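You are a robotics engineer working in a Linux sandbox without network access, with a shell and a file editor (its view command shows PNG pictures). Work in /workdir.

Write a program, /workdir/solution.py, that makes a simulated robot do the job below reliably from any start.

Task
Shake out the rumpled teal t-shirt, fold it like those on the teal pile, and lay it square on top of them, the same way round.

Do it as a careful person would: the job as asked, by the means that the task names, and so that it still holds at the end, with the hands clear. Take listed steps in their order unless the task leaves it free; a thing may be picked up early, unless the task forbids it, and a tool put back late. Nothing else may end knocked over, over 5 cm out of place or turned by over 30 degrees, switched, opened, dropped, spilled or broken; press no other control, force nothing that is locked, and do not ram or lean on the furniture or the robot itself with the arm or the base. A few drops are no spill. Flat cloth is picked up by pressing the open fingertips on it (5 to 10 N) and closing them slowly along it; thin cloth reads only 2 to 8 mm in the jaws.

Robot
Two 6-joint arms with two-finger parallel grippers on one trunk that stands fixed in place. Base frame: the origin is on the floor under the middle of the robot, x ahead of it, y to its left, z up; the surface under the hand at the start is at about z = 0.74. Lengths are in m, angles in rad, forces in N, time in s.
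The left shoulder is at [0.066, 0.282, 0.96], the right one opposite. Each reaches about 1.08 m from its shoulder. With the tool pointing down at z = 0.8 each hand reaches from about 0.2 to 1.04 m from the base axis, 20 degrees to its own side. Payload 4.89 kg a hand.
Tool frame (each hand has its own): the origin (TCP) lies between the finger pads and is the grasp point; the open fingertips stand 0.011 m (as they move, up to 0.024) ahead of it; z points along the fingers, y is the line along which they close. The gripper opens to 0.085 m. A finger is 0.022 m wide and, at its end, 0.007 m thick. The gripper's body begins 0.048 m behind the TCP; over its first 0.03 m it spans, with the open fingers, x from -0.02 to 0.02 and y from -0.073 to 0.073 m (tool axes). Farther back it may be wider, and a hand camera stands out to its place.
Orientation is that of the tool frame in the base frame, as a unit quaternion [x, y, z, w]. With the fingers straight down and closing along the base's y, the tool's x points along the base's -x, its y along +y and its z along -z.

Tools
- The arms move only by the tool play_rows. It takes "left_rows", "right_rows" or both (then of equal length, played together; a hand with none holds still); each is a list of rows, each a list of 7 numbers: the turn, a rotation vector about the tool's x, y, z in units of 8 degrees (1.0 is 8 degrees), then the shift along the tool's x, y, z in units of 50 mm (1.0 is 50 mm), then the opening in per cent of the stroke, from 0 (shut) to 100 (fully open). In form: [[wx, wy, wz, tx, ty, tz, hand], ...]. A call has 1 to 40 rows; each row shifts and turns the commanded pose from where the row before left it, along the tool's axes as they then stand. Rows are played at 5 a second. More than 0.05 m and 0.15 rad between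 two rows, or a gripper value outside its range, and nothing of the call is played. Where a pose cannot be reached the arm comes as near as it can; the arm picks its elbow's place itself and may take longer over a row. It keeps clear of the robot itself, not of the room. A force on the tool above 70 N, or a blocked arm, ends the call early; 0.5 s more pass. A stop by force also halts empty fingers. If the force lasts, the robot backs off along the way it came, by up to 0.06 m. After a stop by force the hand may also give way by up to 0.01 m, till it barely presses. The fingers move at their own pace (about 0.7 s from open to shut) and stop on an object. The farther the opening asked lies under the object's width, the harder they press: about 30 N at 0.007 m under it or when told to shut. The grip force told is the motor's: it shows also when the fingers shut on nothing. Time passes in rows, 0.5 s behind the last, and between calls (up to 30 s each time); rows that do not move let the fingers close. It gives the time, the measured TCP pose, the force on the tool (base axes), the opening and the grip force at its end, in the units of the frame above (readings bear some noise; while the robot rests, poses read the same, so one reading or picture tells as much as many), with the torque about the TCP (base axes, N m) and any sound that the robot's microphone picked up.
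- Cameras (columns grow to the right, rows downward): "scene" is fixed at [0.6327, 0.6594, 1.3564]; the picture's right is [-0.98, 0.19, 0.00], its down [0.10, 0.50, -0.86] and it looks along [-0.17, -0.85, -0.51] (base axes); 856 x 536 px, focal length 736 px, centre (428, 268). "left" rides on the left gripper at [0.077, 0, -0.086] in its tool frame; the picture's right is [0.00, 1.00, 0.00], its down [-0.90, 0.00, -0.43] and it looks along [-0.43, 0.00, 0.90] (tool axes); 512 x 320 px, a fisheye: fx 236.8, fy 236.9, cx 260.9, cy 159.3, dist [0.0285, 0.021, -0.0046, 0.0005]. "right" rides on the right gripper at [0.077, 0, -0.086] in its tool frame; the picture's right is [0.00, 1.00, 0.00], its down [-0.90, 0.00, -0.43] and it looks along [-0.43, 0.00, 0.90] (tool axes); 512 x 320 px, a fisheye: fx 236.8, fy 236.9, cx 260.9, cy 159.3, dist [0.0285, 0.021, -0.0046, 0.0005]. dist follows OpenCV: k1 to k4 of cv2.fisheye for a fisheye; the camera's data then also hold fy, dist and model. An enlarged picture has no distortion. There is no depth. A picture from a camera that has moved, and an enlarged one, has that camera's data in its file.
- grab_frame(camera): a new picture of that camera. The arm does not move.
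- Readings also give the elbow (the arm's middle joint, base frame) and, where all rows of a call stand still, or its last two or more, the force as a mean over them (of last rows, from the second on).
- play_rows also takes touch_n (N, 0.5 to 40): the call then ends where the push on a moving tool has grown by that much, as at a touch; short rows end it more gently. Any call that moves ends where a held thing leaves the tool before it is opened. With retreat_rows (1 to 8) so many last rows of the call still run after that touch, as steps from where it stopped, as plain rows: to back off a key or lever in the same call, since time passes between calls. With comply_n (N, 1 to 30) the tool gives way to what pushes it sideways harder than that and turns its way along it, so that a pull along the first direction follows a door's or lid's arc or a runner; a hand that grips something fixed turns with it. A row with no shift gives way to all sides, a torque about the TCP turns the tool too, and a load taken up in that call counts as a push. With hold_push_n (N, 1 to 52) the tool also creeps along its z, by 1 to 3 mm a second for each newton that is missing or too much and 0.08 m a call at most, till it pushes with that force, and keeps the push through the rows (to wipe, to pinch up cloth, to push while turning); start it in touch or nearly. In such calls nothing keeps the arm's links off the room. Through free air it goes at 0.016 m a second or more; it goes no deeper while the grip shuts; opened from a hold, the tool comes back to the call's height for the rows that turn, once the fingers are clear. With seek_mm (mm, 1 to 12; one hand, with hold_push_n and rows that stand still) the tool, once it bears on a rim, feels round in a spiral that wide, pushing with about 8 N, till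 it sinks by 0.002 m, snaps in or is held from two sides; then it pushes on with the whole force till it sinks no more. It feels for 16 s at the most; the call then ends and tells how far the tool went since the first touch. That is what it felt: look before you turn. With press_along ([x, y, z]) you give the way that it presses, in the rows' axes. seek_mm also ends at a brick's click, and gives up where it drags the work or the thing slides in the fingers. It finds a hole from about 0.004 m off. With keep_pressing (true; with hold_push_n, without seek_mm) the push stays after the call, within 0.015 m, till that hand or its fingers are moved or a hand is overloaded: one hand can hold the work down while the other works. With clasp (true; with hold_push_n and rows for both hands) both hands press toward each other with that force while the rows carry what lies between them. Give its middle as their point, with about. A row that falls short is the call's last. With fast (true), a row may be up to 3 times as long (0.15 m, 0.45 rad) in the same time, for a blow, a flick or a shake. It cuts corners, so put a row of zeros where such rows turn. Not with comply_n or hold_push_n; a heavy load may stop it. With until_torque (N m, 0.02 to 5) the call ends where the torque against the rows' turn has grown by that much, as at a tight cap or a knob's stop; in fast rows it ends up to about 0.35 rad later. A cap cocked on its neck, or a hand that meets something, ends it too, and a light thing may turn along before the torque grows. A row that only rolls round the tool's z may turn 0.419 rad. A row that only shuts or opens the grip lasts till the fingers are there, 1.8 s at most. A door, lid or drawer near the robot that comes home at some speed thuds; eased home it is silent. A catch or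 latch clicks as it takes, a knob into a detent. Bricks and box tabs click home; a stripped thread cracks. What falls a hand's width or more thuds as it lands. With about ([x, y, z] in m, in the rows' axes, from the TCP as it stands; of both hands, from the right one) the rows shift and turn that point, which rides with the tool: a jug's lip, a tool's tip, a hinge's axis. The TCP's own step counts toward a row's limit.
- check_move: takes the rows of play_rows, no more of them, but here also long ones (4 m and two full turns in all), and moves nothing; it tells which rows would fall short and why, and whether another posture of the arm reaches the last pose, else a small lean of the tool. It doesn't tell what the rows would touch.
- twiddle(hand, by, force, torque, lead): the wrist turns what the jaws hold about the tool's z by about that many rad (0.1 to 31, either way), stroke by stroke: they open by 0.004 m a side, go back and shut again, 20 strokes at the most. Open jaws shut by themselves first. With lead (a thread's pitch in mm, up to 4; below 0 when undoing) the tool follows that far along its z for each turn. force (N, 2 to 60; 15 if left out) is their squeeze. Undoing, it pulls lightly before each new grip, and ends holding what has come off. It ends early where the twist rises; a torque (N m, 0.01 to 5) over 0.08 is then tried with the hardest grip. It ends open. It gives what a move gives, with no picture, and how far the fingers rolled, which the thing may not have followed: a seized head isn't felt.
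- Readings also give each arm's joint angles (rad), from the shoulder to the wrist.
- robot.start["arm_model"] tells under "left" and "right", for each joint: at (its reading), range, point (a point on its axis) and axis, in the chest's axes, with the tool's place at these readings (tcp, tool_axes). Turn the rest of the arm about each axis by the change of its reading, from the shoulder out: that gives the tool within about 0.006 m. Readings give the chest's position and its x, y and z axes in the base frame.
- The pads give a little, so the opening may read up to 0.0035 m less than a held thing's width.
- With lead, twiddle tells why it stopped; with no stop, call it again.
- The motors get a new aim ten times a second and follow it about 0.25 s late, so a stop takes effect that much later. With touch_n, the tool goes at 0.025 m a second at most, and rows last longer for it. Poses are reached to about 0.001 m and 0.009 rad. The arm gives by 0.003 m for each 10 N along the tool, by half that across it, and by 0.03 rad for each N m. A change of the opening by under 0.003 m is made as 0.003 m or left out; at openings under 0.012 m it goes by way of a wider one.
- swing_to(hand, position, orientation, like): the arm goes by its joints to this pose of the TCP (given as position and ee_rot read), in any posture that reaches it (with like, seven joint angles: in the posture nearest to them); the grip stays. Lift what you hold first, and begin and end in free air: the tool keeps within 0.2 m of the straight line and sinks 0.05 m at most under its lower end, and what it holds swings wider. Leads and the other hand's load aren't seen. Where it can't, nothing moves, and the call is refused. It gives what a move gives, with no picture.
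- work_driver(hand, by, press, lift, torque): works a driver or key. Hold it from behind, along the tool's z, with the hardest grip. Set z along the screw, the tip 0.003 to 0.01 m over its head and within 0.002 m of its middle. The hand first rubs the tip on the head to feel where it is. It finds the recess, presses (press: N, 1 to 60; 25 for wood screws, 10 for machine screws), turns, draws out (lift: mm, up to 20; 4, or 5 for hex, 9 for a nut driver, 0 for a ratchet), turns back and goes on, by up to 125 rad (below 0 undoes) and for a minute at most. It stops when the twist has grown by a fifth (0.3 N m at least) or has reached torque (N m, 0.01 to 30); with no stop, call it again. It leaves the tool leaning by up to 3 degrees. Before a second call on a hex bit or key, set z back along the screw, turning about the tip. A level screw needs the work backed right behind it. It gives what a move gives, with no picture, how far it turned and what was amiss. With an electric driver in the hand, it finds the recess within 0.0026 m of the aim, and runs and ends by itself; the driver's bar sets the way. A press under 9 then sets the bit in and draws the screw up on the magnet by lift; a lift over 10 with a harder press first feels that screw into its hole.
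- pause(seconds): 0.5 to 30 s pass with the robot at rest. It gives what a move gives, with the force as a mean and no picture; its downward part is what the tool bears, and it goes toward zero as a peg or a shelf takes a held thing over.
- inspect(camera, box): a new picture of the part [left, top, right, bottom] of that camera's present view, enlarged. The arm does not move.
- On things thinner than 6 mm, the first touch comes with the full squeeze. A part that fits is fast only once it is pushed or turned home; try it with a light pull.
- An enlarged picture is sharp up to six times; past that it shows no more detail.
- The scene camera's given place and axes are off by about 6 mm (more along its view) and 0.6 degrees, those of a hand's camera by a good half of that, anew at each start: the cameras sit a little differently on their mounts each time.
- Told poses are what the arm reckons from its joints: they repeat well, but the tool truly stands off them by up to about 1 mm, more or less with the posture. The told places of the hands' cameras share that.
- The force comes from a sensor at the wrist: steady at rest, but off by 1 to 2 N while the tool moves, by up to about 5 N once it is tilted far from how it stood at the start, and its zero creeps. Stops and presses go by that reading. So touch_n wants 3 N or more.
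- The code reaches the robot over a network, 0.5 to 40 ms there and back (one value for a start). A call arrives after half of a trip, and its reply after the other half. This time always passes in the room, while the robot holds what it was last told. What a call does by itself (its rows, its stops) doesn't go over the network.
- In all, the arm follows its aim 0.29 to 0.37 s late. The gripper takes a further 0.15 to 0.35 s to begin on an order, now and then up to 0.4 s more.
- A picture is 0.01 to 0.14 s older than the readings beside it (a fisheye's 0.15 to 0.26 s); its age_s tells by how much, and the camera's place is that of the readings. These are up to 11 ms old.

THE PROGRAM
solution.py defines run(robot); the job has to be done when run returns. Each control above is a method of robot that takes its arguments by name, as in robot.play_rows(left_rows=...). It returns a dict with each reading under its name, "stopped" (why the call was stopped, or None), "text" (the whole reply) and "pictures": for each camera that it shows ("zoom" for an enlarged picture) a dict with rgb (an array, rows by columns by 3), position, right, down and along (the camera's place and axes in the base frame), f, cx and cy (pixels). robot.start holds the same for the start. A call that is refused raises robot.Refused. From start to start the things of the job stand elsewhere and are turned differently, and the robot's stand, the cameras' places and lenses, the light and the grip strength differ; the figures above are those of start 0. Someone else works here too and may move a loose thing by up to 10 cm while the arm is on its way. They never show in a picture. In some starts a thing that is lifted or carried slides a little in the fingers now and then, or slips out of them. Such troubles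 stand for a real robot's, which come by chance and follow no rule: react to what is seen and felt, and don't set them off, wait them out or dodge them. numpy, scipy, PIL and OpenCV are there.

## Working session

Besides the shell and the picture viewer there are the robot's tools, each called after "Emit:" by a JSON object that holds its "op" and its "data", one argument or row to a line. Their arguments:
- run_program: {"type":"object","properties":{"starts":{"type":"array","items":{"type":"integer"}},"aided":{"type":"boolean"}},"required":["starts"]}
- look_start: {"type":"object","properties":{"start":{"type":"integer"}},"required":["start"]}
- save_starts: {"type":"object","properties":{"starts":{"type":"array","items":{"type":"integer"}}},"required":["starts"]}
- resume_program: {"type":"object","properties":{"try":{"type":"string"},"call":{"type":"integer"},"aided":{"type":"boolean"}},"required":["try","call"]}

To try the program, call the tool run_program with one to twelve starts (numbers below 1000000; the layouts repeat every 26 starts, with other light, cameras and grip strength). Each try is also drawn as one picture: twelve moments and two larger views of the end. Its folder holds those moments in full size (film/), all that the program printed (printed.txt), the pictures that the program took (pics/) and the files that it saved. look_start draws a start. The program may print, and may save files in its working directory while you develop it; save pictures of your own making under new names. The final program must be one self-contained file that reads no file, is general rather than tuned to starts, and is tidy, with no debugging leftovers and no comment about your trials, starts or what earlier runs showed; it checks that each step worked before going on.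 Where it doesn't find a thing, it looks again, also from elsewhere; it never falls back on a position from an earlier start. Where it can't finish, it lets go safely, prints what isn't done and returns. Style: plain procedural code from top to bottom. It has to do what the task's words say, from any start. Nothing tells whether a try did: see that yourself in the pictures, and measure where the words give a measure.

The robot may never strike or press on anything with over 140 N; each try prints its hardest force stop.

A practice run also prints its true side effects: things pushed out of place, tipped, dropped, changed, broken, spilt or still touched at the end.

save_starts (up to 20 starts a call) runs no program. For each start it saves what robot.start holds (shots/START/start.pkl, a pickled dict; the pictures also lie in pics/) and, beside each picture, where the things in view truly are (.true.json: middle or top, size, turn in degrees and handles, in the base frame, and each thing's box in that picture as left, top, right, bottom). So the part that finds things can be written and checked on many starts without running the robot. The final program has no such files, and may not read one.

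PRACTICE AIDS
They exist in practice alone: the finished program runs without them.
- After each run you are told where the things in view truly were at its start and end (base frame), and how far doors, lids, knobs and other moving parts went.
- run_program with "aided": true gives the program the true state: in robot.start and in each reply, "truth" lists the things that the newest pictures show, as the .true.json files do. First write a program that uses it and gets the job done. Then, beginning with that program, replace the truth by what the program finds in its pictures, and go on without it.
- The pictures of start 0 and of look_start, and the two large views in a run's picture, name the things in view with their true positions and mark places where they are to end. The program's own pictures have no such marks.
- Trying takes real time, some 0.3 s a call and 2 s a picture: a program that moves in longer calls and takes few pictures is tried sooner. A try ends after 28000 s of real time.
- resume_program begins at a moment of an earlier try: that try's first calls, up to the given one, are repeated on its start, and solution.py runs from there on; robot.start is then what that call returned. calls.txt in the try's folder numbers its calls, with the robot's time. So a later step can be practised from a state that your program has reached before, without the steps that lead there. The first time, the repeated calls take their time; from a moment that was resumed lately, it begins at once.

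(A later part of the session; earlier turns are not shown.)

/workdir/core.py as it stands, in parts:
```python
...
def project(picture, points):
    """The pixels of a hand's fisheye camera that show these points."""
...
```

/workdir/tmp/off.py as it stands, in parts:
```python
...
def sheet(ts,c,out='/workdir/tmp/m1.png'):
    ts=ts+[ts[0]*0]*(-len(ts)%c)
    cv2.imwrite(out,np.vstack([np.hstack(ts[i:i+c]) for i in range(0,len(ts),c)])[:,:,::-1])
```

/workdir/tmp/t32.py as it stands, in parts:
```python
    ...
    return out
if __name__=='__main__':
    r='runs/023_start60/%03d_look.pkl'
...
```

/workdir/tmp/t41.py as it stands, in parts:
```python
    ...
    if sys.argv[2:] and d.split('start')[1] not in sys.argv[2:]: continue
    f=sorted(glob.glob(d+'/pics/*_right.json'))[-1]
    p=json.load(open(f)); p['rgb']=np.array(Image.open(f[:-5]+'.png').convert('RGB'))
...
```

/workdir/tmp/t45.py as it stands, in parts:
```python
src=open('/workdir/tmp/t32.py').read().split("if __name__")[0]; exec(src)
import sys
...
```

```bash
cd /workdir && cat new/c_cloth.py
```

```text
# ---------------------------------------------------------------- handling cloth

def tips_at(xy, z, rotation, width):
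    """The TCP's position that puts the fingertips, this far apart, about this point at this height."""
    along = rotation.apply([0, 0, 1])
    return at(xy, z + 0.007 * np.hypot(along[0], along[1])) - along * finger_lead(width)


def pinch_options(hand, point, inward, yaw):
    """Poses that have both fingertips on the table and close about along this way."""
    def pose_for(rotation):
        low, high = at(point + 0.015 * inward, TOP + 0.02), at(point + 0.015 * inward, TOP + 0.08)
        return low if fits(hand, low, rotation) and fits(hand, high, rotation, 0.812) else None

    wish = bearing(hand, point) if yaw is None else yaw
    square = (angle_of(inward) - wish) % 180 - 90 + wish
    tries = [(1.5 * abs(skew) + 0.8 * abs(tilt) + 0.1 * abs(turned - wish), (turned, tilt, turned))
             for skew in range(-50, 51, 10) for tilt in range(-40, 36, 5)
             for turned in square + skew + np.array([-180, 0, 180]) if abs(turned - wish) < 115]
    return cheapest(tries, pose_for)


def pinch_poses(spots, yaws=None):
    options = {hand: [(0, *pose(hand))] for hand in HANDS}
    for hand, (point, inward) in spots.items():
        options[hand] = pinch_options(hand, point, inward, yaws and yaws[hand])
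    poses = choose(options)
    return {hand: poses[hand][1] for hand in spots}


def pinch(spots, bite=0.035, margin=0.015, yaws=None, floor=TOP, dip=0.0, thickness=0.0018):
    """Pinch cloth off the table and give the grips' places. A spot is a point and the way into the
    cloth from it. One finger comes down `bite` past the point and nearly stays there; the other
    comes down `margin` before it, lower by `dip`, and sweeps the cloth up."""
    rotations = pinch_poses(spots, yaws)
    width = bite + margin
    floor -= 0.0005 * min(now["misses"], 3)
    dip += 0.0005 * min(now["misses"], 3)
    starts, slides = {}, {}
    for hand, (point, inward) in spots.items():
        closing = rotations[hand].apply([0, 1, 0])
        closing *= np.sign(closing[:2] @ inward)
        rotations[hand] = Rotation.from_rotvec(np.cross(closing, [0, 0, dip / width])) * rotations[hand]
        starts[hand] = point + inward * (bite - margin) / 2
        slides[hand] = closing[:2] * 0.4 * width

    def leg(height, ordered, still_open, rows=1):
        return dict({hand: (tips_at(starts[hand] + slides[hand] * (1 - still_open), floor + height, rotation, width * still_open),
                            rotation, 100 * ordered * width / STROKE) for hand, rotation in rotations.items()}, rows=rows)

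    move(leg(0.07, 1, 1), fast=True)
    move(leg(0.012, 1, 1, 2), leg(0.0005, 1, 1, 2), leg(0.0002, 0.75, 1), leg(0.0005, 0.5, 0.9),
         leg(0.0005, 0.25, 0.7), leg(0.0005, 0, 0.45), leg(0.001, 0, 0.15), leg(0.001, 0, 0))
    if not all(holds(hand, thickness) for hand in spots):
        now["misses"] += 1
        release({hand: -inward for hand, (_, inward) in spots.items()}, 0.02)
        raise RuntimeError("a pinch caught too little cloth")
    now["misses"] = 0
    return {hand: starts[hand] + slides[hand] for hand in spots}


def release(ways, run=0.03):
    """Open the hands and draw them off low along these ways, which smooths the pinched cloth."""
    def leg(out, up, opening, rows=1):
        return shifted({hand: at(way * out, up) for hand, way in ways.items()}, opening, rows=rows)

    move(leg(0, 0, 15), leg(0, 0.002, 30), leg(0.3 * run, 0.004, 30), leg(run, 0.01, 30, 2), leg(run + 0.01, 0.08, 30, 2))


def abreast(span, x, y, height):
    return {hand: np.array([x, y + SIDE[hand] * span / 2, TOP + height]) for hand in HANDS}


def swing_of(left, right):
    """The turn that brings these two points abreast."""
    return wrapped(90 - angle_of(left - right))


def hang(span, x, y, height, yaws):
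    """Lift the cloth by both grips and bring the hands abreast."""
    left, right = fingertips("left"), fingertips("right")
    half = np.radians(swing_of(left, right) / 2)
    middle = ((left + right) / 2 + [x, y, TOP + height]) / 2 + [0, 0, 0.08]
    out = (np.linalg.norm(left - right) + span) / 4 * np.array([np.sin(half), np.cos(half), 0])
    move(shifted({hand: [0, 0, 0.06] for hand in HANDS}),
         carry({hand: middle + SIDE[hand] * out for hand in HANDS},
               {hand: (yaw_of(hand) + yaws[hand]) / 2 for hand in HANDS}, 0, 10, step=0.08),
         carry(abreast(span, x, y, height), yaws, 0, 15, step=0.08), fast=True)


def shake(span, x, y, height, yaws):
    ahead, back = (carry(abreast(span, x + out, y, height), yaws, 0, 15, rows=2) for out in (0.13, 0))
    move(ahead, back, ahead, back, dict(back, rows=3), fast=True)


def tighten(most):
    """Draw the hands apart until the held edge is taut, and give its length when hardly stretched."""
    move(shifted({hand: [0, SIDE[hand] * most / 2, 0] for hand in HANDS}, step=0.005), touch_n=4)
    check_grips()
    return fingertips("left")[1] - fingertips("right")[1] - 0.022 * bool(now["reading"]["stopped"])


def touch_down_x(end, drop):
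    """Where cloth that hangs this far must meet the table, to lie straight when the hands end at `end`."""
    return max(end - drop - 0.12, 0.25)


def lay_away(span, y, drop, end, yaws):
    """Lay the hanging cloth on the table, moving away from the robot, and let go."""
    check_grips()
    start = fingertips("left")[0]
    lead = np.clip(end - start - drop, 0, 0.08)
    last = choose({hand: carry_options(hand, tip, yaws[hand], 0, 0) for hand, tip in abreast(span, end + 0.025, y, 0.013).items()})
    tilt = max(np.degrees(np.arccos(-rotation.apply([0, 0, 1])[2])) for _, rotation in last.values())
    move(carry(abreast(span, start + 0.08 + lead, y, drop - 0.04), yaws, 0, 15, step=0.07),
         carry(abreast(span, end - 0.04, y, 0.06), yaws, 0, tilt, step=0.07),
         carry(abreast(span, end, y, 0.013), yaws, 0, tilt, rows=2), fast=True)
    release({hand: np.array([1.0, 0]) if yaws[hand] else np.array([0.0, SIDE[hand]]) for hand in HANDS}, 0.025)


# ---------------------------------------------------------------- shaking the shirt out

def sleeve_top(match, side):
    return share(match, (0.21 * side, 0.36 * side), (-1, 0.16))


def loose_corner(mask, views, match):
    """A point to begin with: a heap's tip that sticks out toward the left arm, the top edge of a free
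    sleeve, or else a corner toward the robot."""
    plain = blobs(mask & ~np.any([view["pale"] for view in views], 0), 0.003)
    rim = outline(plain[0] if plain else mask)
    reach = np.min([np.linalg.norm(rim - shoulder_of(hand)[:2], axis=1) for hand in HANDS], 0)
    rim = rim[(rim[:, 0] > table["near"] + 0.02) & (rim[:, 0] < table["far"] - 0.16) & (reach < 0.95)]
    if not len(rim):
        raise RuntimeError("the shirt is out of reach")
    out = rim - spot(np.argwhere(mask).mean(0))
    now["corners"] += 1
    if area(mask) < 0.09:
        return rim[np.argmax(np.linalg.norm(out, axis=1) + out @ [-0.2, 0.3])]
    side = max((1, -1), key=lambda s: sleeve_top(match, s))
    if sleeve_top(match, side) > 0.7 and now["corners"] % 4:
        return rim[np.argmin(np.linalg.norm(rim - place(match[0], (0.3 * side, 0.12)), axis=1))]
    return rim[np.argmax(out @ [-1, (0.6, -0.1, -0.7)[now["corners"] % 3]])]


def trail(hand):
    """Shake the shirt by one hand and trail it along the table. Gives what was its lowest point, the
    way into the cloth there, and that point's distance from the grip."""
    other, s = OTHER[hand], SIDE[hand]
    x = max(table["near"] + 0.17, 0.5)
    y = s * max(s * table["mid"] - 0.2, 0.42 - np.sqrt(0.8 ** 2 - (x - 0.06) ** 2))
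    aside = (np.array([0.45, table["mid"] - 0.55 * s, 1.15]), aim(), 100)

    def to(tip, swerve, tilt, **pace):
        return carry({hand: tip}, {hand: bearing(hand, tip)}, bearing(hand, tip) + swerve, tilt, **pace)

    grip = fingertips(hand)
    lift = carry({hand: at(grip, max(grip[2], TOP + 0.3))}, {hand: yaw_of(hand)}, bearing(hand, grip), 20)
    move(lift, {other: (None, None, 100), "rows": 1 + 2 * holds(other)}, fast=True)
    size = 0.75
    for _ in range(2):
        high, low = (to(np.array([x, y, TOP + size + rise]), 0, 60, rows=2) for rise in (0.08, -0.05))
        move(dict(high, **{other: aside}), low, high, high, fast=True)
        move(to(np.array([x, y + 0.77 * size * s, TOP + 0.36 * size]), -20 * s, 40, step=0.085),
             {other: look_pose(other, y - 0.1 * s)}, fast=True)
        mask = glance([other])
        rim, grip = outline(mask), fingertips(hand)
        tip = rim[np.argmin(rim[:, 1] * s)]
        size = np.linalg.norm(tip - grip[:2]) + 0.65 * (grip[2] - TOP) + 0.02
        if size > 0.95:
            move({hand: (None, None, 100), "rows": 3})
            raise RuntimeError("the cloth slipped")
        if size > 0.53:
            break
        size = max(size, 0.36) + 0.04
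    return tip, way_in(mask, tip), size


def spread_by_corners(hand):
    """Pass the held shirt from lowest point to lowest point, and lay it out by two far corners."""
    yaws = {"left": 0, "right": 0}
    now.update(turns=0, far_fold=HALF_FOLDED + 0.004)
    for _ in range(3):
        tip, inward, size = trail(hand)
        hand = OTHER[hand]
        pinch({hand: (tip, inward)}, yaws=yaws)
        if size > 0.62:
            break
    end = min(table["far"] - 0.14, 0.98)
    x = touch_down_x(end, 0.44)
    hang(min(size - 0.06, 0.64), x, table["mid"], 0.51, yaws)
    span = tighten(0.17)
    shake(span, x, table["mid"], 0.51, yaws)
    lay_away(span, table["mid"], 0.47, end, yaws)


def on_shoulder(frame, u, down=0.0):
    return place(frame, (u, 0.45 * (abs(u) - 0.075) + down))


def shoulder_spot(mask, frame, u):
    """The spot on the shirt's top edge this far from its middle."""
    down = axes(frame)[1]
    return edge(mask, on_shoulder(frame, u), down, 0.04), down


def free_shoulder(mask, frame, side):
    """How far out the shoulder on this side lies on the outline."""
    for u in np.arange(0.08, 0.225, 0.01):
        if mask[cell(on_shoulder(frame, side * u, -0.03))] or not mask[cell(on_shoulder(frame, side * u, 0.03))]:
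            break
    return u


def collar_y():
    """Where the collar is to lie when the shirt lies across in front of the robot."""
    return max(place(table["pile"], folded_pattern())[:, 1].max() + 0.06, -0.43)


def spread_by_shoulders(mask, frame):
    """Shake the shirt by its shoulders, change the left hand to the hem's right corner, and lay the
    shirt out by that side, which puts its collar to the right."""
    spots = [shoulder_spot(mask, frame, s * min(free_shoulder(mask, frame, s) - 0.045, 0.175)) for s in (1, -1)]
    spots = dict(zip(HANDS, sorted(spots, key=lambda one: one[0] @ [-0.5, -1])))
    swing = swing_of(spots["left"][0], spots["right"][0])
    grips = pinch(spots, bite=0.03, yaws={"left": 0, "right": 90 - swing})
    span = np.linalg.norm(grips["left"] - grips["right"])
    yaws = {"left": np.copysign(90, yaw_of("left") + swing), "right": 90}
    y, hem_x, end = min(table["mid"] + 0.15, 0.2), max(table["near"] + 0.07, 0.36), min(table["far"] - 0.17, 0.97)
    hang(span, hem_x - 0.07, y, 0.67, yaws)
    shake(span, hem_x - 0.07, y, 0.67, yaws)
    move(carry(abreast(span, hem_x + 0.07, y, 0.6), yaws, 0, 20, step=0.07),
         carry(abreast(span, end, y, 0.72 - (end - hem_x)), yaws, 0, 30, step=0.07), fast=True)
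    aside = carry({"right": fingertips("right") + [-0.03, -0.2, 0]}, yaws, 0, 30, step=0.08)
    move({"left": (None, None, 100), "rows": 3}, dict(aside, left=look_pose("left", y - 0.05)), fast=True)

    rim = outline(glance(["left"]))
    rim = rim[(rim[:, 0] > table["near"] + 0.015) & (rim[:, 0] < max(rim[:, 0].min(), table["near"]) + 0.14)]
    corner = rim[np.argmin(rim @ [0.7, 0.7])]
    seam, higher = (along_rim(rim, corner, distance, [1, -0.3]) for distance in (0.022, 0.09))
    pinch({"left": (seam, unit(higher - seam)[::-1] * [-1, 1])}, bite=0.028, yaws={"left": -25}, dip=0.0007)

    end, yaws = min(table["far"] - 0.14, 1.01), {"left": -90, "right": 0}
    x, y = touch_down_x(end, 0.55), collar_y() + 0.355
    hang(0.53, x, y, 0.6, yaws)
    span = tighten(0.13)
    shake(span, x, y, 0.6, yaws)
    lay_away(span, y, 0.55, end, yaws)


def hem_corner(mask, frame):
    """The hem's corner on the near side of a shirt that lies across, or None if it is not free."""
    rim = outline(mask)
    corner = rim[np.argmax(local(frame, rim) @ [-1, 1])]
    u, v = local(frame, corner)
    hem, seam = (unit(along_rim(rim, corner, 0.08, way) - corner) for way in axes(frame) * [[1], [-1]])
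    return corner if abs(u + HALF_BODY) < 0.14 and abs(v - LENGTH) < 0.14 and abs(hem @ seam) < 0.5 else None


def turn_over(mask, frame, offset):
    """Lift the shirt along a line this far from its middle, on its near side, and lay it down the other
    way up. What lay beyond that line ends folded on top, along the far edge."""
    across, down = axes(frame)
    corner, rim = hem_corner(mask, frame), outline(mask)
    along_hem = unit(along_rim(rim, corner, 0.14, across) - along_rim(rim, corner, 0.02, across))
    hem = along_rim(rim, corner, HALF_BODY - offset + 0.008, across) + 0.016 * along_hem[::-1] * [1, -1]
    shoulder = shoulder_spot(mask, frame, -offset)[0] + 0.018 * down
    yaws = {"left": -90, "right": 90}
    pinch({"left": (hem, along_hem), "right": (shoulder, across)}, 0.02, 0.02, yaws)
    span = LENGTH - 0.011 - local(frame, shoulder)[1]
    drop, end = offset + 0.365, min(table["far"] - 0.14, 0.83 + offset)
    y = collar_y() + 0.055 + span / 2
    hang(span, touch_down_x(end, drop), y, drop + 0.04, yaws)
    move({hand: (None, None, 0) for hand in HANDS}, {"rows": 4})
    lay_away(span + 0.004, y, drop, end, yaws)


# ---------------------------------------------------------------- folding

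def fold_near_side(mask, frame):
    """Draw the shirt toward the robot by its near cuff and hem corner, and fold that side in."""
    across, down = axes(frame)
    rim = outline(mask)
    rim = rim[rim[:, 0] > table["near"] + 0.025]
    cuff = rim[np.argmin(local(frame, rim) @ [1, 0.25])] + 0.006 * down
    seam = along_rim(rim, hem_corner(mask, frame), 0.016, -down)
    far = {hand: edge(mask, place(frame, (HALF_FOLDED, v)), -across) for hand, v in (("right", 0.18), ("left", 0.65))}
    grips = pinch({"right": (cuff, across), "left": (seam, across)}, bite=0.028, yaws={"right": 90, "left": 90}, dip=0.0007)
    yaws = {hand: yaw_of(hand) for hand in HANDS}
    crease_x = np.clip(0.48, table["near"] + 0.03, table["near"] + 0.22)
    far_x = min(crease_x + 2 * HALF_FOLDED, far["right"][0] - 0.04, far["left"][0] - 0.04)
    stretch, width = {"right": 0.02, "left": 0.009}, {"right": 0.271, "left": 0.268}

    def over(part, **pace):
        tips = {}
        for hand, grip in grips.items():
            flap = (far[hand] - grip) @ across - width[hand]
            x = far_x - width[hand] + flap * (2 * part - 1) - stretch[hand] * (1 - part)
            tips[hand] = np.array([x, grip[1], TOP + 0.012 + 0.006 * part + 0.85 * flap * (1 - abs(2 * part - 1))])
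        return carry(tips, yaws, 180, 35 * part, np.array([0.04, 0, 0.07]) * part, **pace)

    move(shifted({hand: [0, 0, 0.008] for hand in HANDS}), over(0, step=0.03),
         *[over(part, rows=3) for part in (0.25, 0.5, 0.75, 1)])
    release({hand: across for hand in HANDS})


def sides_at(mask, frame, levels):
    """The least and the greatest u of the cloth at these values of v."""
    u, v = local(frame, outline(mask)).T
    level = np.abs(v - np.array(levels)[:, None]) < CELL
    return np.where(level, u, 0).min(1) - CELL / 2, np.where(level, u, 0).max(1) + CELL / 2


def centred(mask, frame, levels):
    """The frame set midway between the cloth's sides at these values of v, and the widths there."""
    low, high = sides_at(mask, frame, levels)
    slope, offset = np.polyfit(levels, (low + high) / 2, 1)
    return np.r_[place(frame, (offset, 0)), frame[2] - slope], high - low


def end_of(mask, frame, v, way):
    """The v at which the cloth ends this way (1 or -1), sought near this v."""
    inward = -way * axes(frame)[1]
    return np.mean([local(frame, edge(mask, place(frame, (u, v)), inward, 0.2))[1] for u in (-0.075, 0.075)])


def neck_u(mask, frame, v):
    """The u midway between the collar's two tips, which lie near this v."""
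    rim = local(frame, gaussian_filter1d(outline(mask), 1.5, axis=0, mode="wrap"))
    return np.mean([rim[np.argmin(np.abs(rim[:, 1] - v + 0.04) + 3 * (rim[:, 0] - u) ** 2), 0] for u in (-0.075, 0.075)])


def overhang(mask, frame, half_width, first_v, last_v):
    """How far the mask sticks out of this rectangle."""
    u, v = local(frame, outline(mask)).T
    return max(np.abs(u).max() - half_width, first_v - v.min(), v.max() - last_v)


def strip_frame(mask):
    """The frame of the shirt with both sides folded in, or None if it is not even and of the pile's width."""
    match = fit(mask, pattern(FOLDED_SIDE, FOLDED_SIDE))
    if abs(match[0][2]) > 0.3 or share(match) < 0.4:
        return None
    frame, widths = centred(mask, match[0], np.linspace(0.06, 0.63, 7))
    even = (np.abs(widths - 2 * HALF_FOLDED).max() < LEEWAY + 0.004 and abs(neck_u(mask, frame, 0)) < LEEWAY - 0.003
            and overhang(mask, frame, HALF_FOLDED, -0.01, LENGTH + 0.01) < LEEWAY)
    return frame if even else None


def fold_collar_over(mask, frame):
    """Pinch the collar end's corners deeply enough to hold the folded-in sides too, roll it over and lay it
    past the hem. The hands begin low so that the sleeves stay in, and rise so that the upper half does
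    not drag the lower one along."""
    across, down = axes(frame)
    spots = {}
    for hand, s in (("left", -1), ("right", 1)):
        side = edge(mask, place(frame, (s * HALF_FOLDED, 0.08)), -s * across)
        spots[hand] = edge(mask, side - s * 0.024 * across - 0.055 * down, down), down
    grips = pinch(spots, bite=0.052, yaws={"left": 0, "right": 0}, dip=0.0025, thickness=0.003)
    yaws = {hand: yaw_of(hand) for hand in HANDS}
    middle = local(frame, (grips["left"] + grips["right"]) / 2)
    held = {hand: (local(frame, grip) - middle) * [1.015, 1] for hand, grip in grips.items()}

    far_x = place(frame, (HALF_FOLDED, LENGTH))[0]
    hem_y = np.sqrt(1.06 ** 2 - (far_x - 0.02 - shoulder_of("right")[0]) ** 2) + shoulder_of("right")[1] - 0.1
    back = max(0, place(frame, (0, LENGTH))[1] - hem_y)
    path = [(middle[1] + 0.03, 0.1 if back else 0.06), (0.2, 0.08), (0.36, 0.09), (LENGTH - 0.15, 0.15)]
    move(*[carry({hand: at(place(frame, held[hand] + [middle[0], v - back]), TOP + height) for hand in HANDS}, yaws, 0, 0, step=0.04)
           for v, height in path])

    check_grips()
    mask = glance(HANDS)
    hem_v = end_of(mask, frame, LENGTH - back, 1)
    hem_u = np.mean(sides_at(mask, frame, [hem_v - 0.04]))
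    hem = np.r_[place(frame, (hem_u, hem_v)), frame[2] - (hem_u + 0.008) / 0.33]
    ends = {hand: held[hand] * [1, -1] + [0, 0.005 * SIDE[hand]] for hand in HANDS}
    path = [(-0.07, 0.16, 10), (-0.04, 0.09, 25), (0.002, 0.025, 35)]
    move(*[carry({hand: at(place(hem, end + [0, past]), TOP + height) for hand, end in ends.items()},
                 yaws, angle_of(-down), tilt, at(0.04 * down, 0.03), step=0.03) for past, height, tilt in path])
    release({hand: down for hand in HANDS})


def folded_frame(mask, angle=np.pi):
    """The frame about the middle of a folded shirt that lies at about this angle, and its size."""
    frame = centred(mask, np.r_[spot(np.argwhere(mask).mean(0)), angle], np.linspace(-0.11, 0.13, 5))[0]
    frame, widths = centred(mask, frame, np.linspace(-0.11, 0.15, 6))
    first, last = (end_of(mask, frame, way * FOLDED_LENGTH / 2, way) for way in (-1, 1))
    return np.r_[place(frame, (0, (first + last) / 2)), frame[2]], widths.mean(), last - first


def creases(mask, frame, views):
    """How strongly creases shade the plain cloth below the neck of a folded shirt."""
    inner = cv2.erode(mask, disc(0.018)) & (local(frame, np.dstack([MAP_X, MAP_Y]))[..., 1] > -0.07)
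    shades = [0.0]
    for view in views:
        plain = np.float32(inner & cv2.erode(np.uint8(view["teal"]), disc(0.012)))
        fine, coarse = (cv2.GaussianBlur(np.log(view["rgb"][..., 1]) * plain, (0, 0), blur)
                        / (cv2.GaussianBlur(plain, (0, 0), blur) + 1e-6) for blur in (1.5, 7))
        shades.extend(np.abs(fine - coarse)[plain > 0])
    return np.percentile(shades, 95)


def is_neat(mask, views):
    """Whether the folded shirt is square, of the pile's size and smooth, with its collar in the middle.
    Shades may also come from the light or the grain, so their bound eases with each well-shaped fold."""
    frame, width, length = folded_frame(mask)
    shaped = (abs(width - 2 * HALF_FOLDED - 0.004) < LEEWAY and abs(length - FOLDED_LENGTH - 0.002) < LEEWAY - 0.002
              and abs(neck_u(mask, frame, -length / 2)) < LEEWAY
              and overhang(mask, frame, width / 2, -length / 2, length / 2) < LEEWAY - 0.004)
    now["shade"] += 0.012 * shaped
    return shaped and creases(mask, frame, views) < now["shade"]


def neck_free(mask, match):
    """Whether the neck, both shoulders and a sleeve lie on the outline."""
    return (area(mask) > 0.13 and share(match) > 0.2
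            and share(match, (-0.11, 0.11), (-1, 0.05)) + max(sleeve_top(match, s) for s in (1, -1)) > 1.25
            and min(free_shoulder(mask, match[0], s) for s in (1, -1)) > 0.145)


def lies_across(mask, match):
    """Whether the collar lies to the right, with the near shoulder and the near hem corner free."""
    return (area(mask) > 0.18 and abs(match[0][2]) < 0.35 and share(match, (-0.11, 0.05), (-1, 0.05)) > 0.5
            and free_shoulder(mask, match[0], -1) > 0.175 and hem_corner(mask, match[0]) is not None)


def far_side_even(mask, frame):
    """Whether the far edge is straight and half a pile's width from the neck, with the near sleeve out.
    Part of what it misses that place by is made up for in the next fold."""
    levels = np.linspace(0.06, 0.63, 7)
    far = sides_at(mask, frame, levels)[1]
    line = np.polyval(np.polyfit(levels, far, 1), levels)
    miss = line[0] - HALF_FOLDED
    now["far_fold"] = np.clip(now["far_fold"] - 0.6 * miss, HALF_FOLDED - 0.01, HALF_FOLDED + 0.03)
    return (abs(miss) < LEEWAY and np.abs(far - line).max() < LEEWAY and abs(line[-1] - HALF_FOLDED) < 0.045
            and mask[cell(place(frame, (-0.28, 0.135)))] > 0)


def next_step(stage):
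    """Look at the shirt, check that the last step worked, take the step that is due and name its result."""
    for hand in HANDS:
        if holds(hand):
            spread_by_corners(hand)
            return "spread"
    mask, views = look()
    face_up = print_area(mask, views) > 0.0004

    if stage == "folded" and face_up and is_neat(mask, views):
        return "checked"
    frame = strip_frame(mask) if stage == "both sides in" else None
    if frame is not None:
        fold_collar_over(mask, frame)
        return "folded"

    match = fit(mask, pattern(OPEN_SIDE, OPEN_SIDE))
    if stage != "stuck" and lies_across(mask, match):
        frame = np.r_[place(match[0], (neck_u(mask, match[0], 0), 0)), match[0][2]]
        if stage == "far side in" and not face_up and far_side_even(mask, frame):
            fold_near_side(mask, frame)
            return "both sides in"
        if now["turns"] < 4:
            now["turns"] += 1
            turn_over(mask, frame, now["far_fold"] if face_up else min(0.175, free_shoulder(mask, frame, -1) - 0.03))
            return "far side in" if face_up else "spread"
    if stage != "stuck" and now["turns"] == 0 and neck_free(mask, match):
        spread_by_shoulders(mask, match[0])
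        return "spread"
    corner = loose_corner(mask, views, match)
    hand = "left" if corner[1] > table["mid"] - 0.05 else "right"
    pinch({hand: (corner, way_in(mask, corner))}, bite=0.042, margin=0.012)
    spread_by_corners(hand)
    return "spread"
```

```bash
cd /workdir && cat new/d_pile.py
```

```text
# ---------------------------------------------------------------- the pile

def beside(hand, pile, side, clear, height, paired):
    """The open hand nearly upright at one long side of the pile, both fingers along it. A pair of hands
    stand a little staggered, and stretch out less so that the arms keep apart."""
    tips = at(place(pile, (side * (HALF_FOLDED + 0.017 + clear), -0.045 * side * paired)), TOP + 0.004 + height)
    tries = [(tilt, 0.755) for tilt in range(6, -9, -2) if paired] + [(tilt, 0.808) for tilt in (*range(6, 31, 2), 6)]
    for tilt, stretch in tries:
        rotation = aim(angle_of(-side * axes(pile)[0]), tilt, np.degrees(pile[2]) - 180)
        position = tips + rotation.apply([0, 0, -finger_lead(STROKE)]) + [0, 0, 0.0002 * max(0, tilt - 6)]
        if fits(hand, position, rotation, stretch):
            break
    return position, rotation, 100


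def at_sides(sides, pile, clear, height=0.0, **pace):
    """A leg with these hands at these sides of the pile."""
    return dict({hand: beside(hand, pile, side, clear, height, len(sides) == 2) for hand, side in sides.items()}, **pace)


def come_down_beside(sides):
    move(at_sides(sides, table["pile"], 0.03, 0.085), fast=True)
    move(at_sides(sides, table["pile"], 0.03, 0.05))
    move(at_sides(sides, table["pile"], 0.03, step=0.005), touch_n=10)
    if now["reading"]["stopped"]:
        raise RuntimeError("a hand came down on something beside the pile")


def view_pile(aside):
    """A view from above the pile, or this far to the left of it."""
    x, y = table["pile"][:2] + [0, aside]
    hand, other = HANDS if y > 0.1 else HANDS[::-1]
    move({hand: look_pose(hand, y, x - 0.17), other: look_pose(other, SIDE[other] * max(SIDE[other] * y + 0.5, 0))}, fast=True)
    return take_views([hand])[0]


def stack_mask(view):
    """The outline of the pile with what lies on it."""
    above = plane_view(view["picture"], view["hand"], PILE_TOP)
    for part in blobs(solid(view["teal"]) & solid(above["teal"]), 0.06):
        if part[cell(table["pile"])]:
            return part
    raise RuntimeError("the pile is out of sight")


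def look_at_pile():
    """Look down on the pile, from other places too if need be, and bring its frame up to date."""
    for aside in (0, 0.12, -0.08):
        view = view_pile(aside)
        seen = follow_pile(view)
        with suppress(RuntimeError):
            frame, width, length = folded_frame(stack_mask(view), table["pile"][2])
            if abs(width - 2 * HALF_FOLDED - 0.015) < 0.035 and abs(length - FOLDED_LENGTH - 0.012) < 0.038:
                table["pile"], seen = frame, True
        if seen:
            return view
    raise RuntimeError("the pile is not where it should be")


def push_pile(y):
    """Slide the pile sideways with the right hand."""
    goal = np.r_[table["pile"][0], y, table["pile"][2]]
    sides = {"right": -np.sign(y - table["pile"][1])}
    come_down_beside(sides)
    move(at_sides(sides, table["pile"], 0, rows=3), at_sides(sides, goal, 0, step=0.02))
    table["pile"] = goal
    move(at_sides(sides, goal, 0.02, rows=2), at_sides(sides, goal, 0.03, 0.085))


def clamp_pile(first):
    """Close in on the pile's sides until both hands press on it, and give their clearance then."""
    for clear in np.arange(first, -0.016, -0.0015):
        move(at_sides(SIDE, table["pile"], clear))
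        if min(np.linalg.norm(now["reading"][hand + "_wrist_force"][:2]) for hand in HANDS) > 5:
            return clear
    move(at_sides(SIDE, table["pile"], 0.025, rows=2))
    raise RuntimeError("the hands did not meet the pile")


def turn_pile(goal):
    """Hold the pile between both hands and slide and turn it to this frame."""
    start, clear = table["pile"], 0.001
    come_down_beside(SIDE)
    move(at_sides(SIDE, start, 0.004, rows=4))
    for parts in np.linspace(0, 1, 19)[1:].reshape(3, -1):
        clear = clamp_pile(clear)
        move(*[at_sides(SIDE, start + (goal - start) * part, clear) for part in parts])
        table["pile"] = start + (goal - start) * parts[-1]
    move(at_sides(SIDE, goal, 0.02, rows=2), at_sides(SIDE, goal, 0.025, 0.085))


def move_pile(goal, turning_y):
    """Take the next step that brings the pile to this frame, and tell whether it stands there. Both
    hands reach it from turning_y on."""
    look_at_pile()
    x, y, angle = table["pile"]
    lengthwise = abs(np.sin(angle)) > 0.97
    if abs(angle - goal[2]) < 0.1 and abs(x - goal[0]) < 0.022:
        if abs(y - goal[1]) < 0.02 or not lengthwise:
            return True
        push_pile(goal[1])
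    elif lengthwise and y < turning_y - 0.03:
        push_pile(turning_y)
    else:
        turn_pile(np.r_[goal[0], max(goal[1], turning_y), goal[2]])
    return False


def look_at_both():
    """Look at the pile with the shirt on it or beyond its collar end. Gives the outline of the pile with
    what touches it, how far that reaches past the collar end, and the cloth that lies on the table."""
    view = view_pile(0.12)
    stack = stack_mask(view)
    frame = centred(stack, table["pile"], np.linspace(-0.11, 0.15, 6))[0]
    middle = end_of(stack, frame, FOLDED_LENGTH / 2, 1) - FOLDED_LENGTH / 2
    table["pile"] = np.r_[place(frame, (0, middle)), frame[2]]
    tail = -FOLDED_LENGTH / 2 - local(table["pile"], outline(stack))[:, 1].min()
    mask = find_shirt([view])
    return stack, tail, np.zeros_like(stack) if mask is None else mask


def draw_onto_pile():
    """Pinch all layers of the shirt's fold with both hands and draw it along onto the pile. The fold is
    carried high, so that little of the shirt's weight drags on the pile."""
    _, tail, mask = look_at_both()
    pile = table["pile"]
    if area(mask) < 1.65 * HALF_FOLDED * FOLDED_LENGTH:
        return False
    frame, width, length = folded_frame(mask)
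    if tail > 0.1 or np.linalg.norm(frame[:2] - pile[:2]) < (length + FOLDED_LENGTH) / 2 + 0.028:
        turn_pile(np.r_[place(pile, (0, 0.035)), pile[2]])
        return False
    down = axes(frame)[1]
    spots = {hand: (edge(mask, place(frame, (SIDE[hand] * (width / 2 - 0.04), length / 2)), -down), -down) for hand in HANDS}
    grips = pinch(spots, 0.035, 0.015, {"left": 0, "right": 0}, TOP + 0.003, 0.006, 0.0045 - 0.0005 * now["misses"])
    yaws = {hand: yaw_of(hand) + np.degrees(pile[2] - frame[2]) for hand in HANDS}
    ends = {hand: place(pile, local(frame, grip) * [1.01, 1] + [0, 0.009]) for hand, grip in grips.items()}

    def along(part, height):
        tips = {hand: at(grips[hand] + (ends[hand] - grips[hand]) * part, PILE_TOP + 0.02 + height) for hand in HANDS}
        return carry(tips, yaws, angle_of(-down), 20 * part, at(0.035 * down, 0.07), step=0.025)

    move(along(0.02, 0), *[along(part, 0.1) for part in (0.22, 0.52, 0.87)], along(1, 0))
    release({hand: axes(pile)[1] for hand in HANDS}, 0.025)
    return True


def lies_square():
    stack = look_at_both()[0]
    return overhang(stack, table["pile"], HALF_FOLDED, -FOLDED_LENGTH / 2 - 0.01, FOLDED_LENGTH / 2) < LEEWAY + 0.002


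def lift_off_pile():
    """Lift the shirt off the pile and put it down further left, or tell that it lies clear of the pile."""
    stack, tail, mask = look_at_both()
    if tail < 0.03 and area(mask) > 0.02:
        return True
    down, rim = axes(table["pile"])[1], outline(stack)
    point, floor = (rim[np.argmin(rim @ down)], TOP) if tail > 0.1 else (place(table["pile"], (0, -0.13)), PILE_TOP + 0.002)
    move({"right": look_pose("right", -0.62)}, fast=True)
    pinch({"left": (point, down)}, 0.045, 0.012, {"left": 0}, floor)
    aside = (table["near"] + 0.22, table["left"] - 0.16)
    move(*[carry({"left": at(xy, TOP + height)}, {"left": 0}, 0, 20) for xy, height in ((point, 0.35), (aside, 0.65), (aside, 0.1))])
    release({"left": -down})
    return False


# ---------------------------------------------------------------- the job

def fold_shirt():
    stage, trouble, failures = "heaped", "it did not come out neat", 0
    for _ in range(60):
        try:
            stage, failures = next_step(stage), 0
        except RuntimeError as error:
            trouble, failures = error, failures + 1
            stage = "stuck" if failures >= 3 else stage
        if stage == "checked":
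            return
    raise RuntimeError(f"the shirt is not folded: {trouble}")


def let_go():
    """Put down whatever is still held, and lift the open hands clear."""
    lower = {hand: [0, 0, min(0, TOP + 0.1 - pose(hand)[0][2])] for hand in HANDS if holds(hand)}
    shut = {hand: (None, None, max(40, now["opening"][hand])) for hand in HANDS}
    for leg in (lambda: shifted(lower), lambda: dict(shut, rows=3), lambda: shifted({hand: [0, 0, 0.07] for hand in HANDS})):
        with suppress(RuntimeError):
            move(leg(), {hand: (None, None, None) for hand in HANDS})


def managed(tries, step, *arguments):
    """Repeat a step until it tells that its work is done, and tell whether it came to that."""
    for _ in range(tries):
        try:
            if step(*arguments):
                return True
        except RuntimeError:
            let_go()
    return False


def stack_shirt(last_try):
    """Bring the pile to the shirt, draw the shirt onto it and put the pile back. Tells whether the shirt
    lies square on it; if it does not, it is taken off again for another try."""
    frame, _, length = folded_frame(glance(HANDS))
    look_at_pile()
    home = table.setdefault("home", table["pile"])
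    goal = np.r_[place(frame, (0, length / 2 + 0.06 + FOLDED_LENGTH / 2)), frame[2]]
    turning_y = goal[1] - 0.045
    square = managed(8, move_pile, goal, turning_y) and managed(6, draw_onto_pile) and managed(2, lies_square)
    if not square and not last_try:
        managed(6, lift_off_pile)
    if not managed(10, move_pile, home, turning_y):
        raise RuntimeError("the pile is not back in its place")
    return square


def run(robot):
    now.update(robot=robot, reading=robot.start, opening={hand: 100 for hand in HANDS},
               misses=0, corners=0, turns=0, shade=0.056, far_fold=HALF_FOLDED + 0.004)
    try:
        survey()
        for last_try in (False, False, True):
            fold_shirt()
            if stack_shirt(last_try):
                return
        raise RuntimeError("the shirt does not lie square on the pile")
    except (RuntimeError, robot.Refused) as trouble:
        print("Not done:", trouble)
        let_go()
```

```bash
cd /workdir && cat > tmp/t50.py <<'EOF'
# pile before / after in base frame, and the sequence of looks in a try
src=open('/workdir/tmp/t32.py').read().split("if __name__")[0]; exec(src)
import sys,json
from PIL import Image
def load(f):
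    p=json.load(open(f)); p['rgb']=np.array(Image.open(f[:-5]+'.png').convert('RGB')); return p
def top(p,z,x0,x1,y0,y1,res):
    X,Y=np.meshgrid(np.arange(x1,x0,-res),np.arange(y1,y0,-res),indexing='ij')
    a,b=project(p,np.dstack([X,Y,np.full_like(X,z)])); im=cv2.remap(p['rgb'],a,b,cv2.INTER_LINEAR)
    return np.uint8(255*np.clip(im/np.percentile(im,95)*0.95,0,1)**0.7)
if sys.argv[1]=='piles':
    ts=[]
    for d in sorted(glob.glob('runs/028_start*')):
        fs=sorted(glob.glob(d+'/pics/*_right.json'))
        for f,z in ((fs[2],0.775),(fs[-1],0.79)):
            im=top(load(f),z,0.4,1.05,-0.8,-0.28,0.002)
            cv2.putText(im,d[-3:]+' '+f.split('/')[-1][:3],(5,15),0,0.5,(255,0,0),1); ts.append(im)
    sheet(ts,6)
else:
    d='runs/028_start'+sys.argv[1]; ts=[]
    T={int(l.split()[0]):float(l.split()[1]) for l in open(d+'/calls.txt')}
    fs=[f for f in sorted(glob.glob(d+'/pics/*.json')) if 'scene' not in f and '000_' not in f]
    groups=[]
    for f in fs:
        n=int(f.split('/')[-1][:3])
        if groups and n-groups[-1][-1][0]==1: groups[-1].append((n,f))
        else: groups.append([(n,f)])
    for g in groups:
        ims=[top(load(f),0.745,0.3,1.2,-0.5,0.6,0.006) for n,f in g]
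        im=ims[0].copy()
        if len(ims)>1: im[:,im.shape[1]//2+5:]=ims[1][:,im.shape[1]//2+5:]
        cv2.putText(im,'%d %ds%s'%(g[0][0],T[g[0][0]],'' if len(g)>1 else ' 1'),(3,12),0,0.4,(255,0,0),1); ts.append(im)
    sheet(ts,10)
EOF
python3 tmp/t50.py piles && cp tmp/m1.png tmp/piles028.png && python3 tmp/t50.py 219 && cp tmp/m1.png tmp/seq219.png
```

```text
Traceback (most recent call last):
  File "/workdir/tmp/t50.py", line 32, in <module>
    cv2.putText(im,'%d %ds%s'%(g[0][0],T[g[0][0]],'' if len(g)>1 else ' 1'),(3,12),0,0.4,(255,0,0),1); ts.append(im)
                                       ~^^^^^^^^^
KeyError: 774
```

View /workdir/tmp/piles028.png

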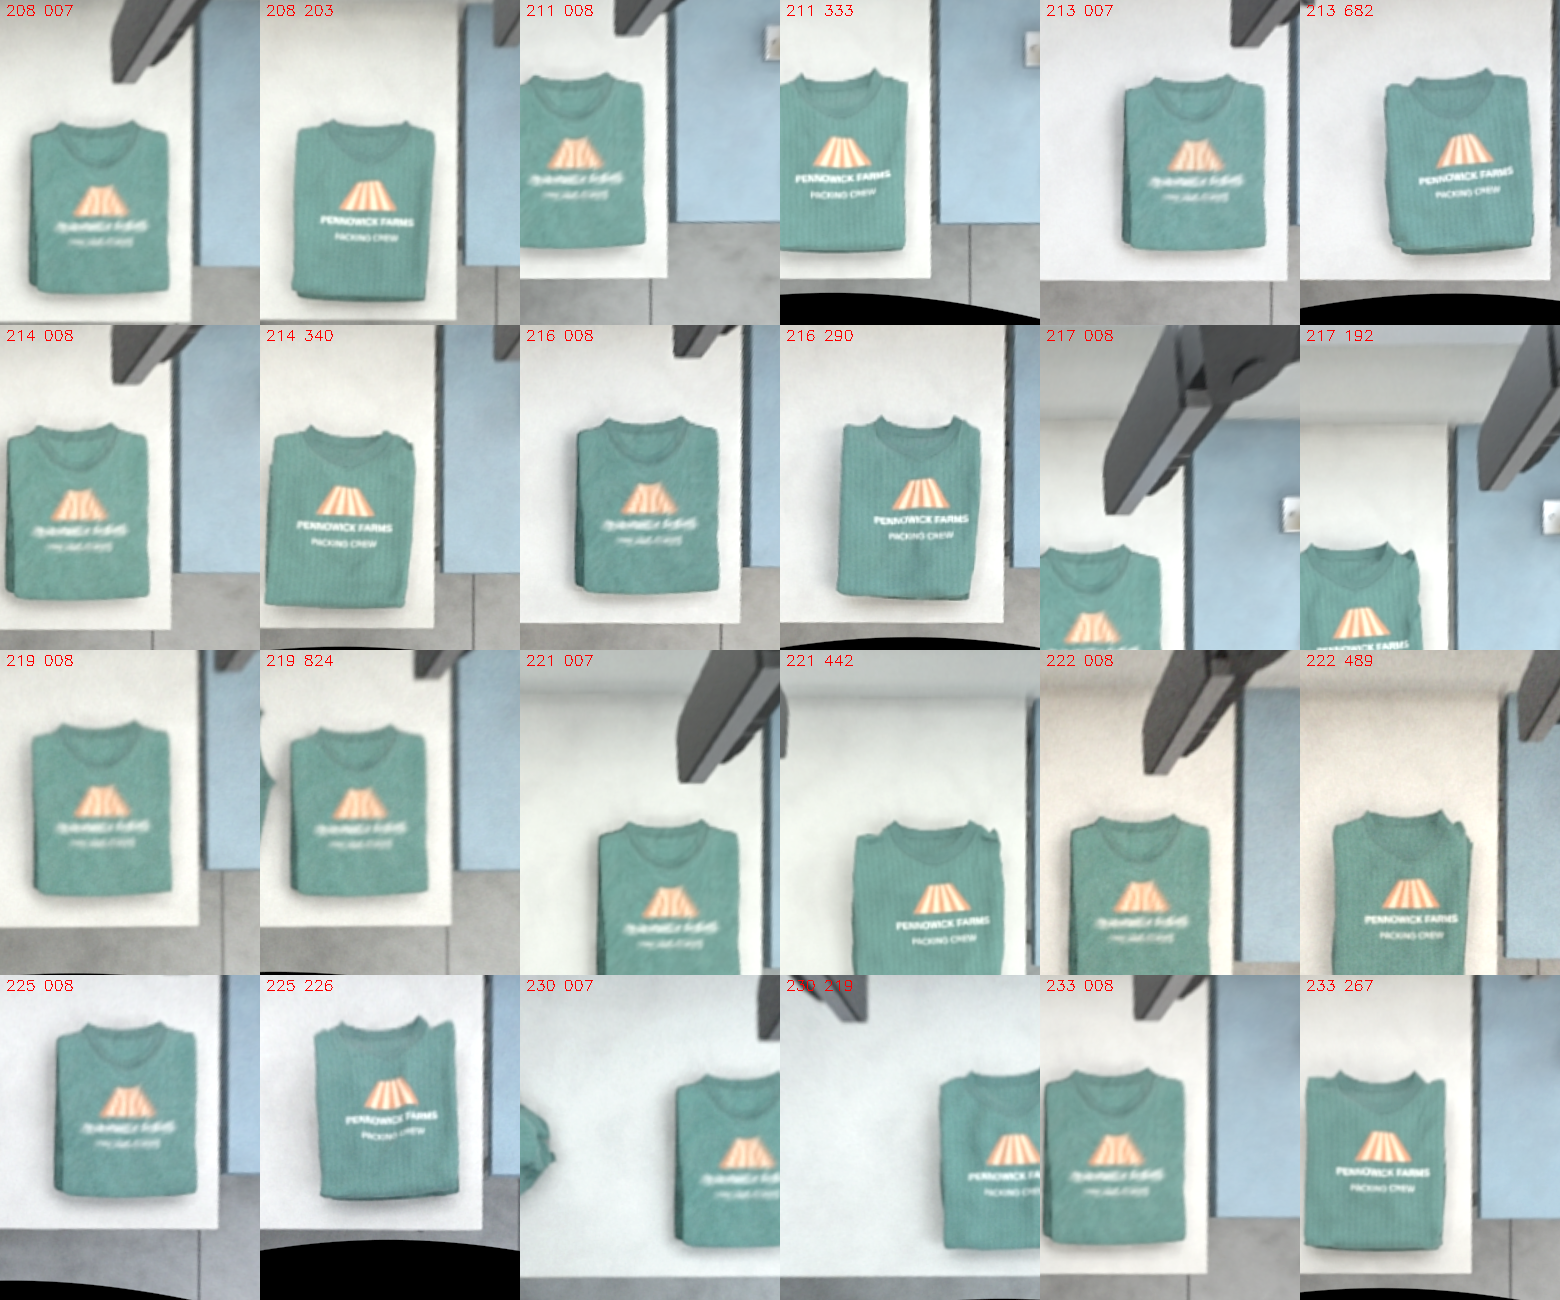

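View /workdir/tmp/seq219.png

```text
The path /workdir/tmp/seq219.png does not exist. Please provide a valid path.
```

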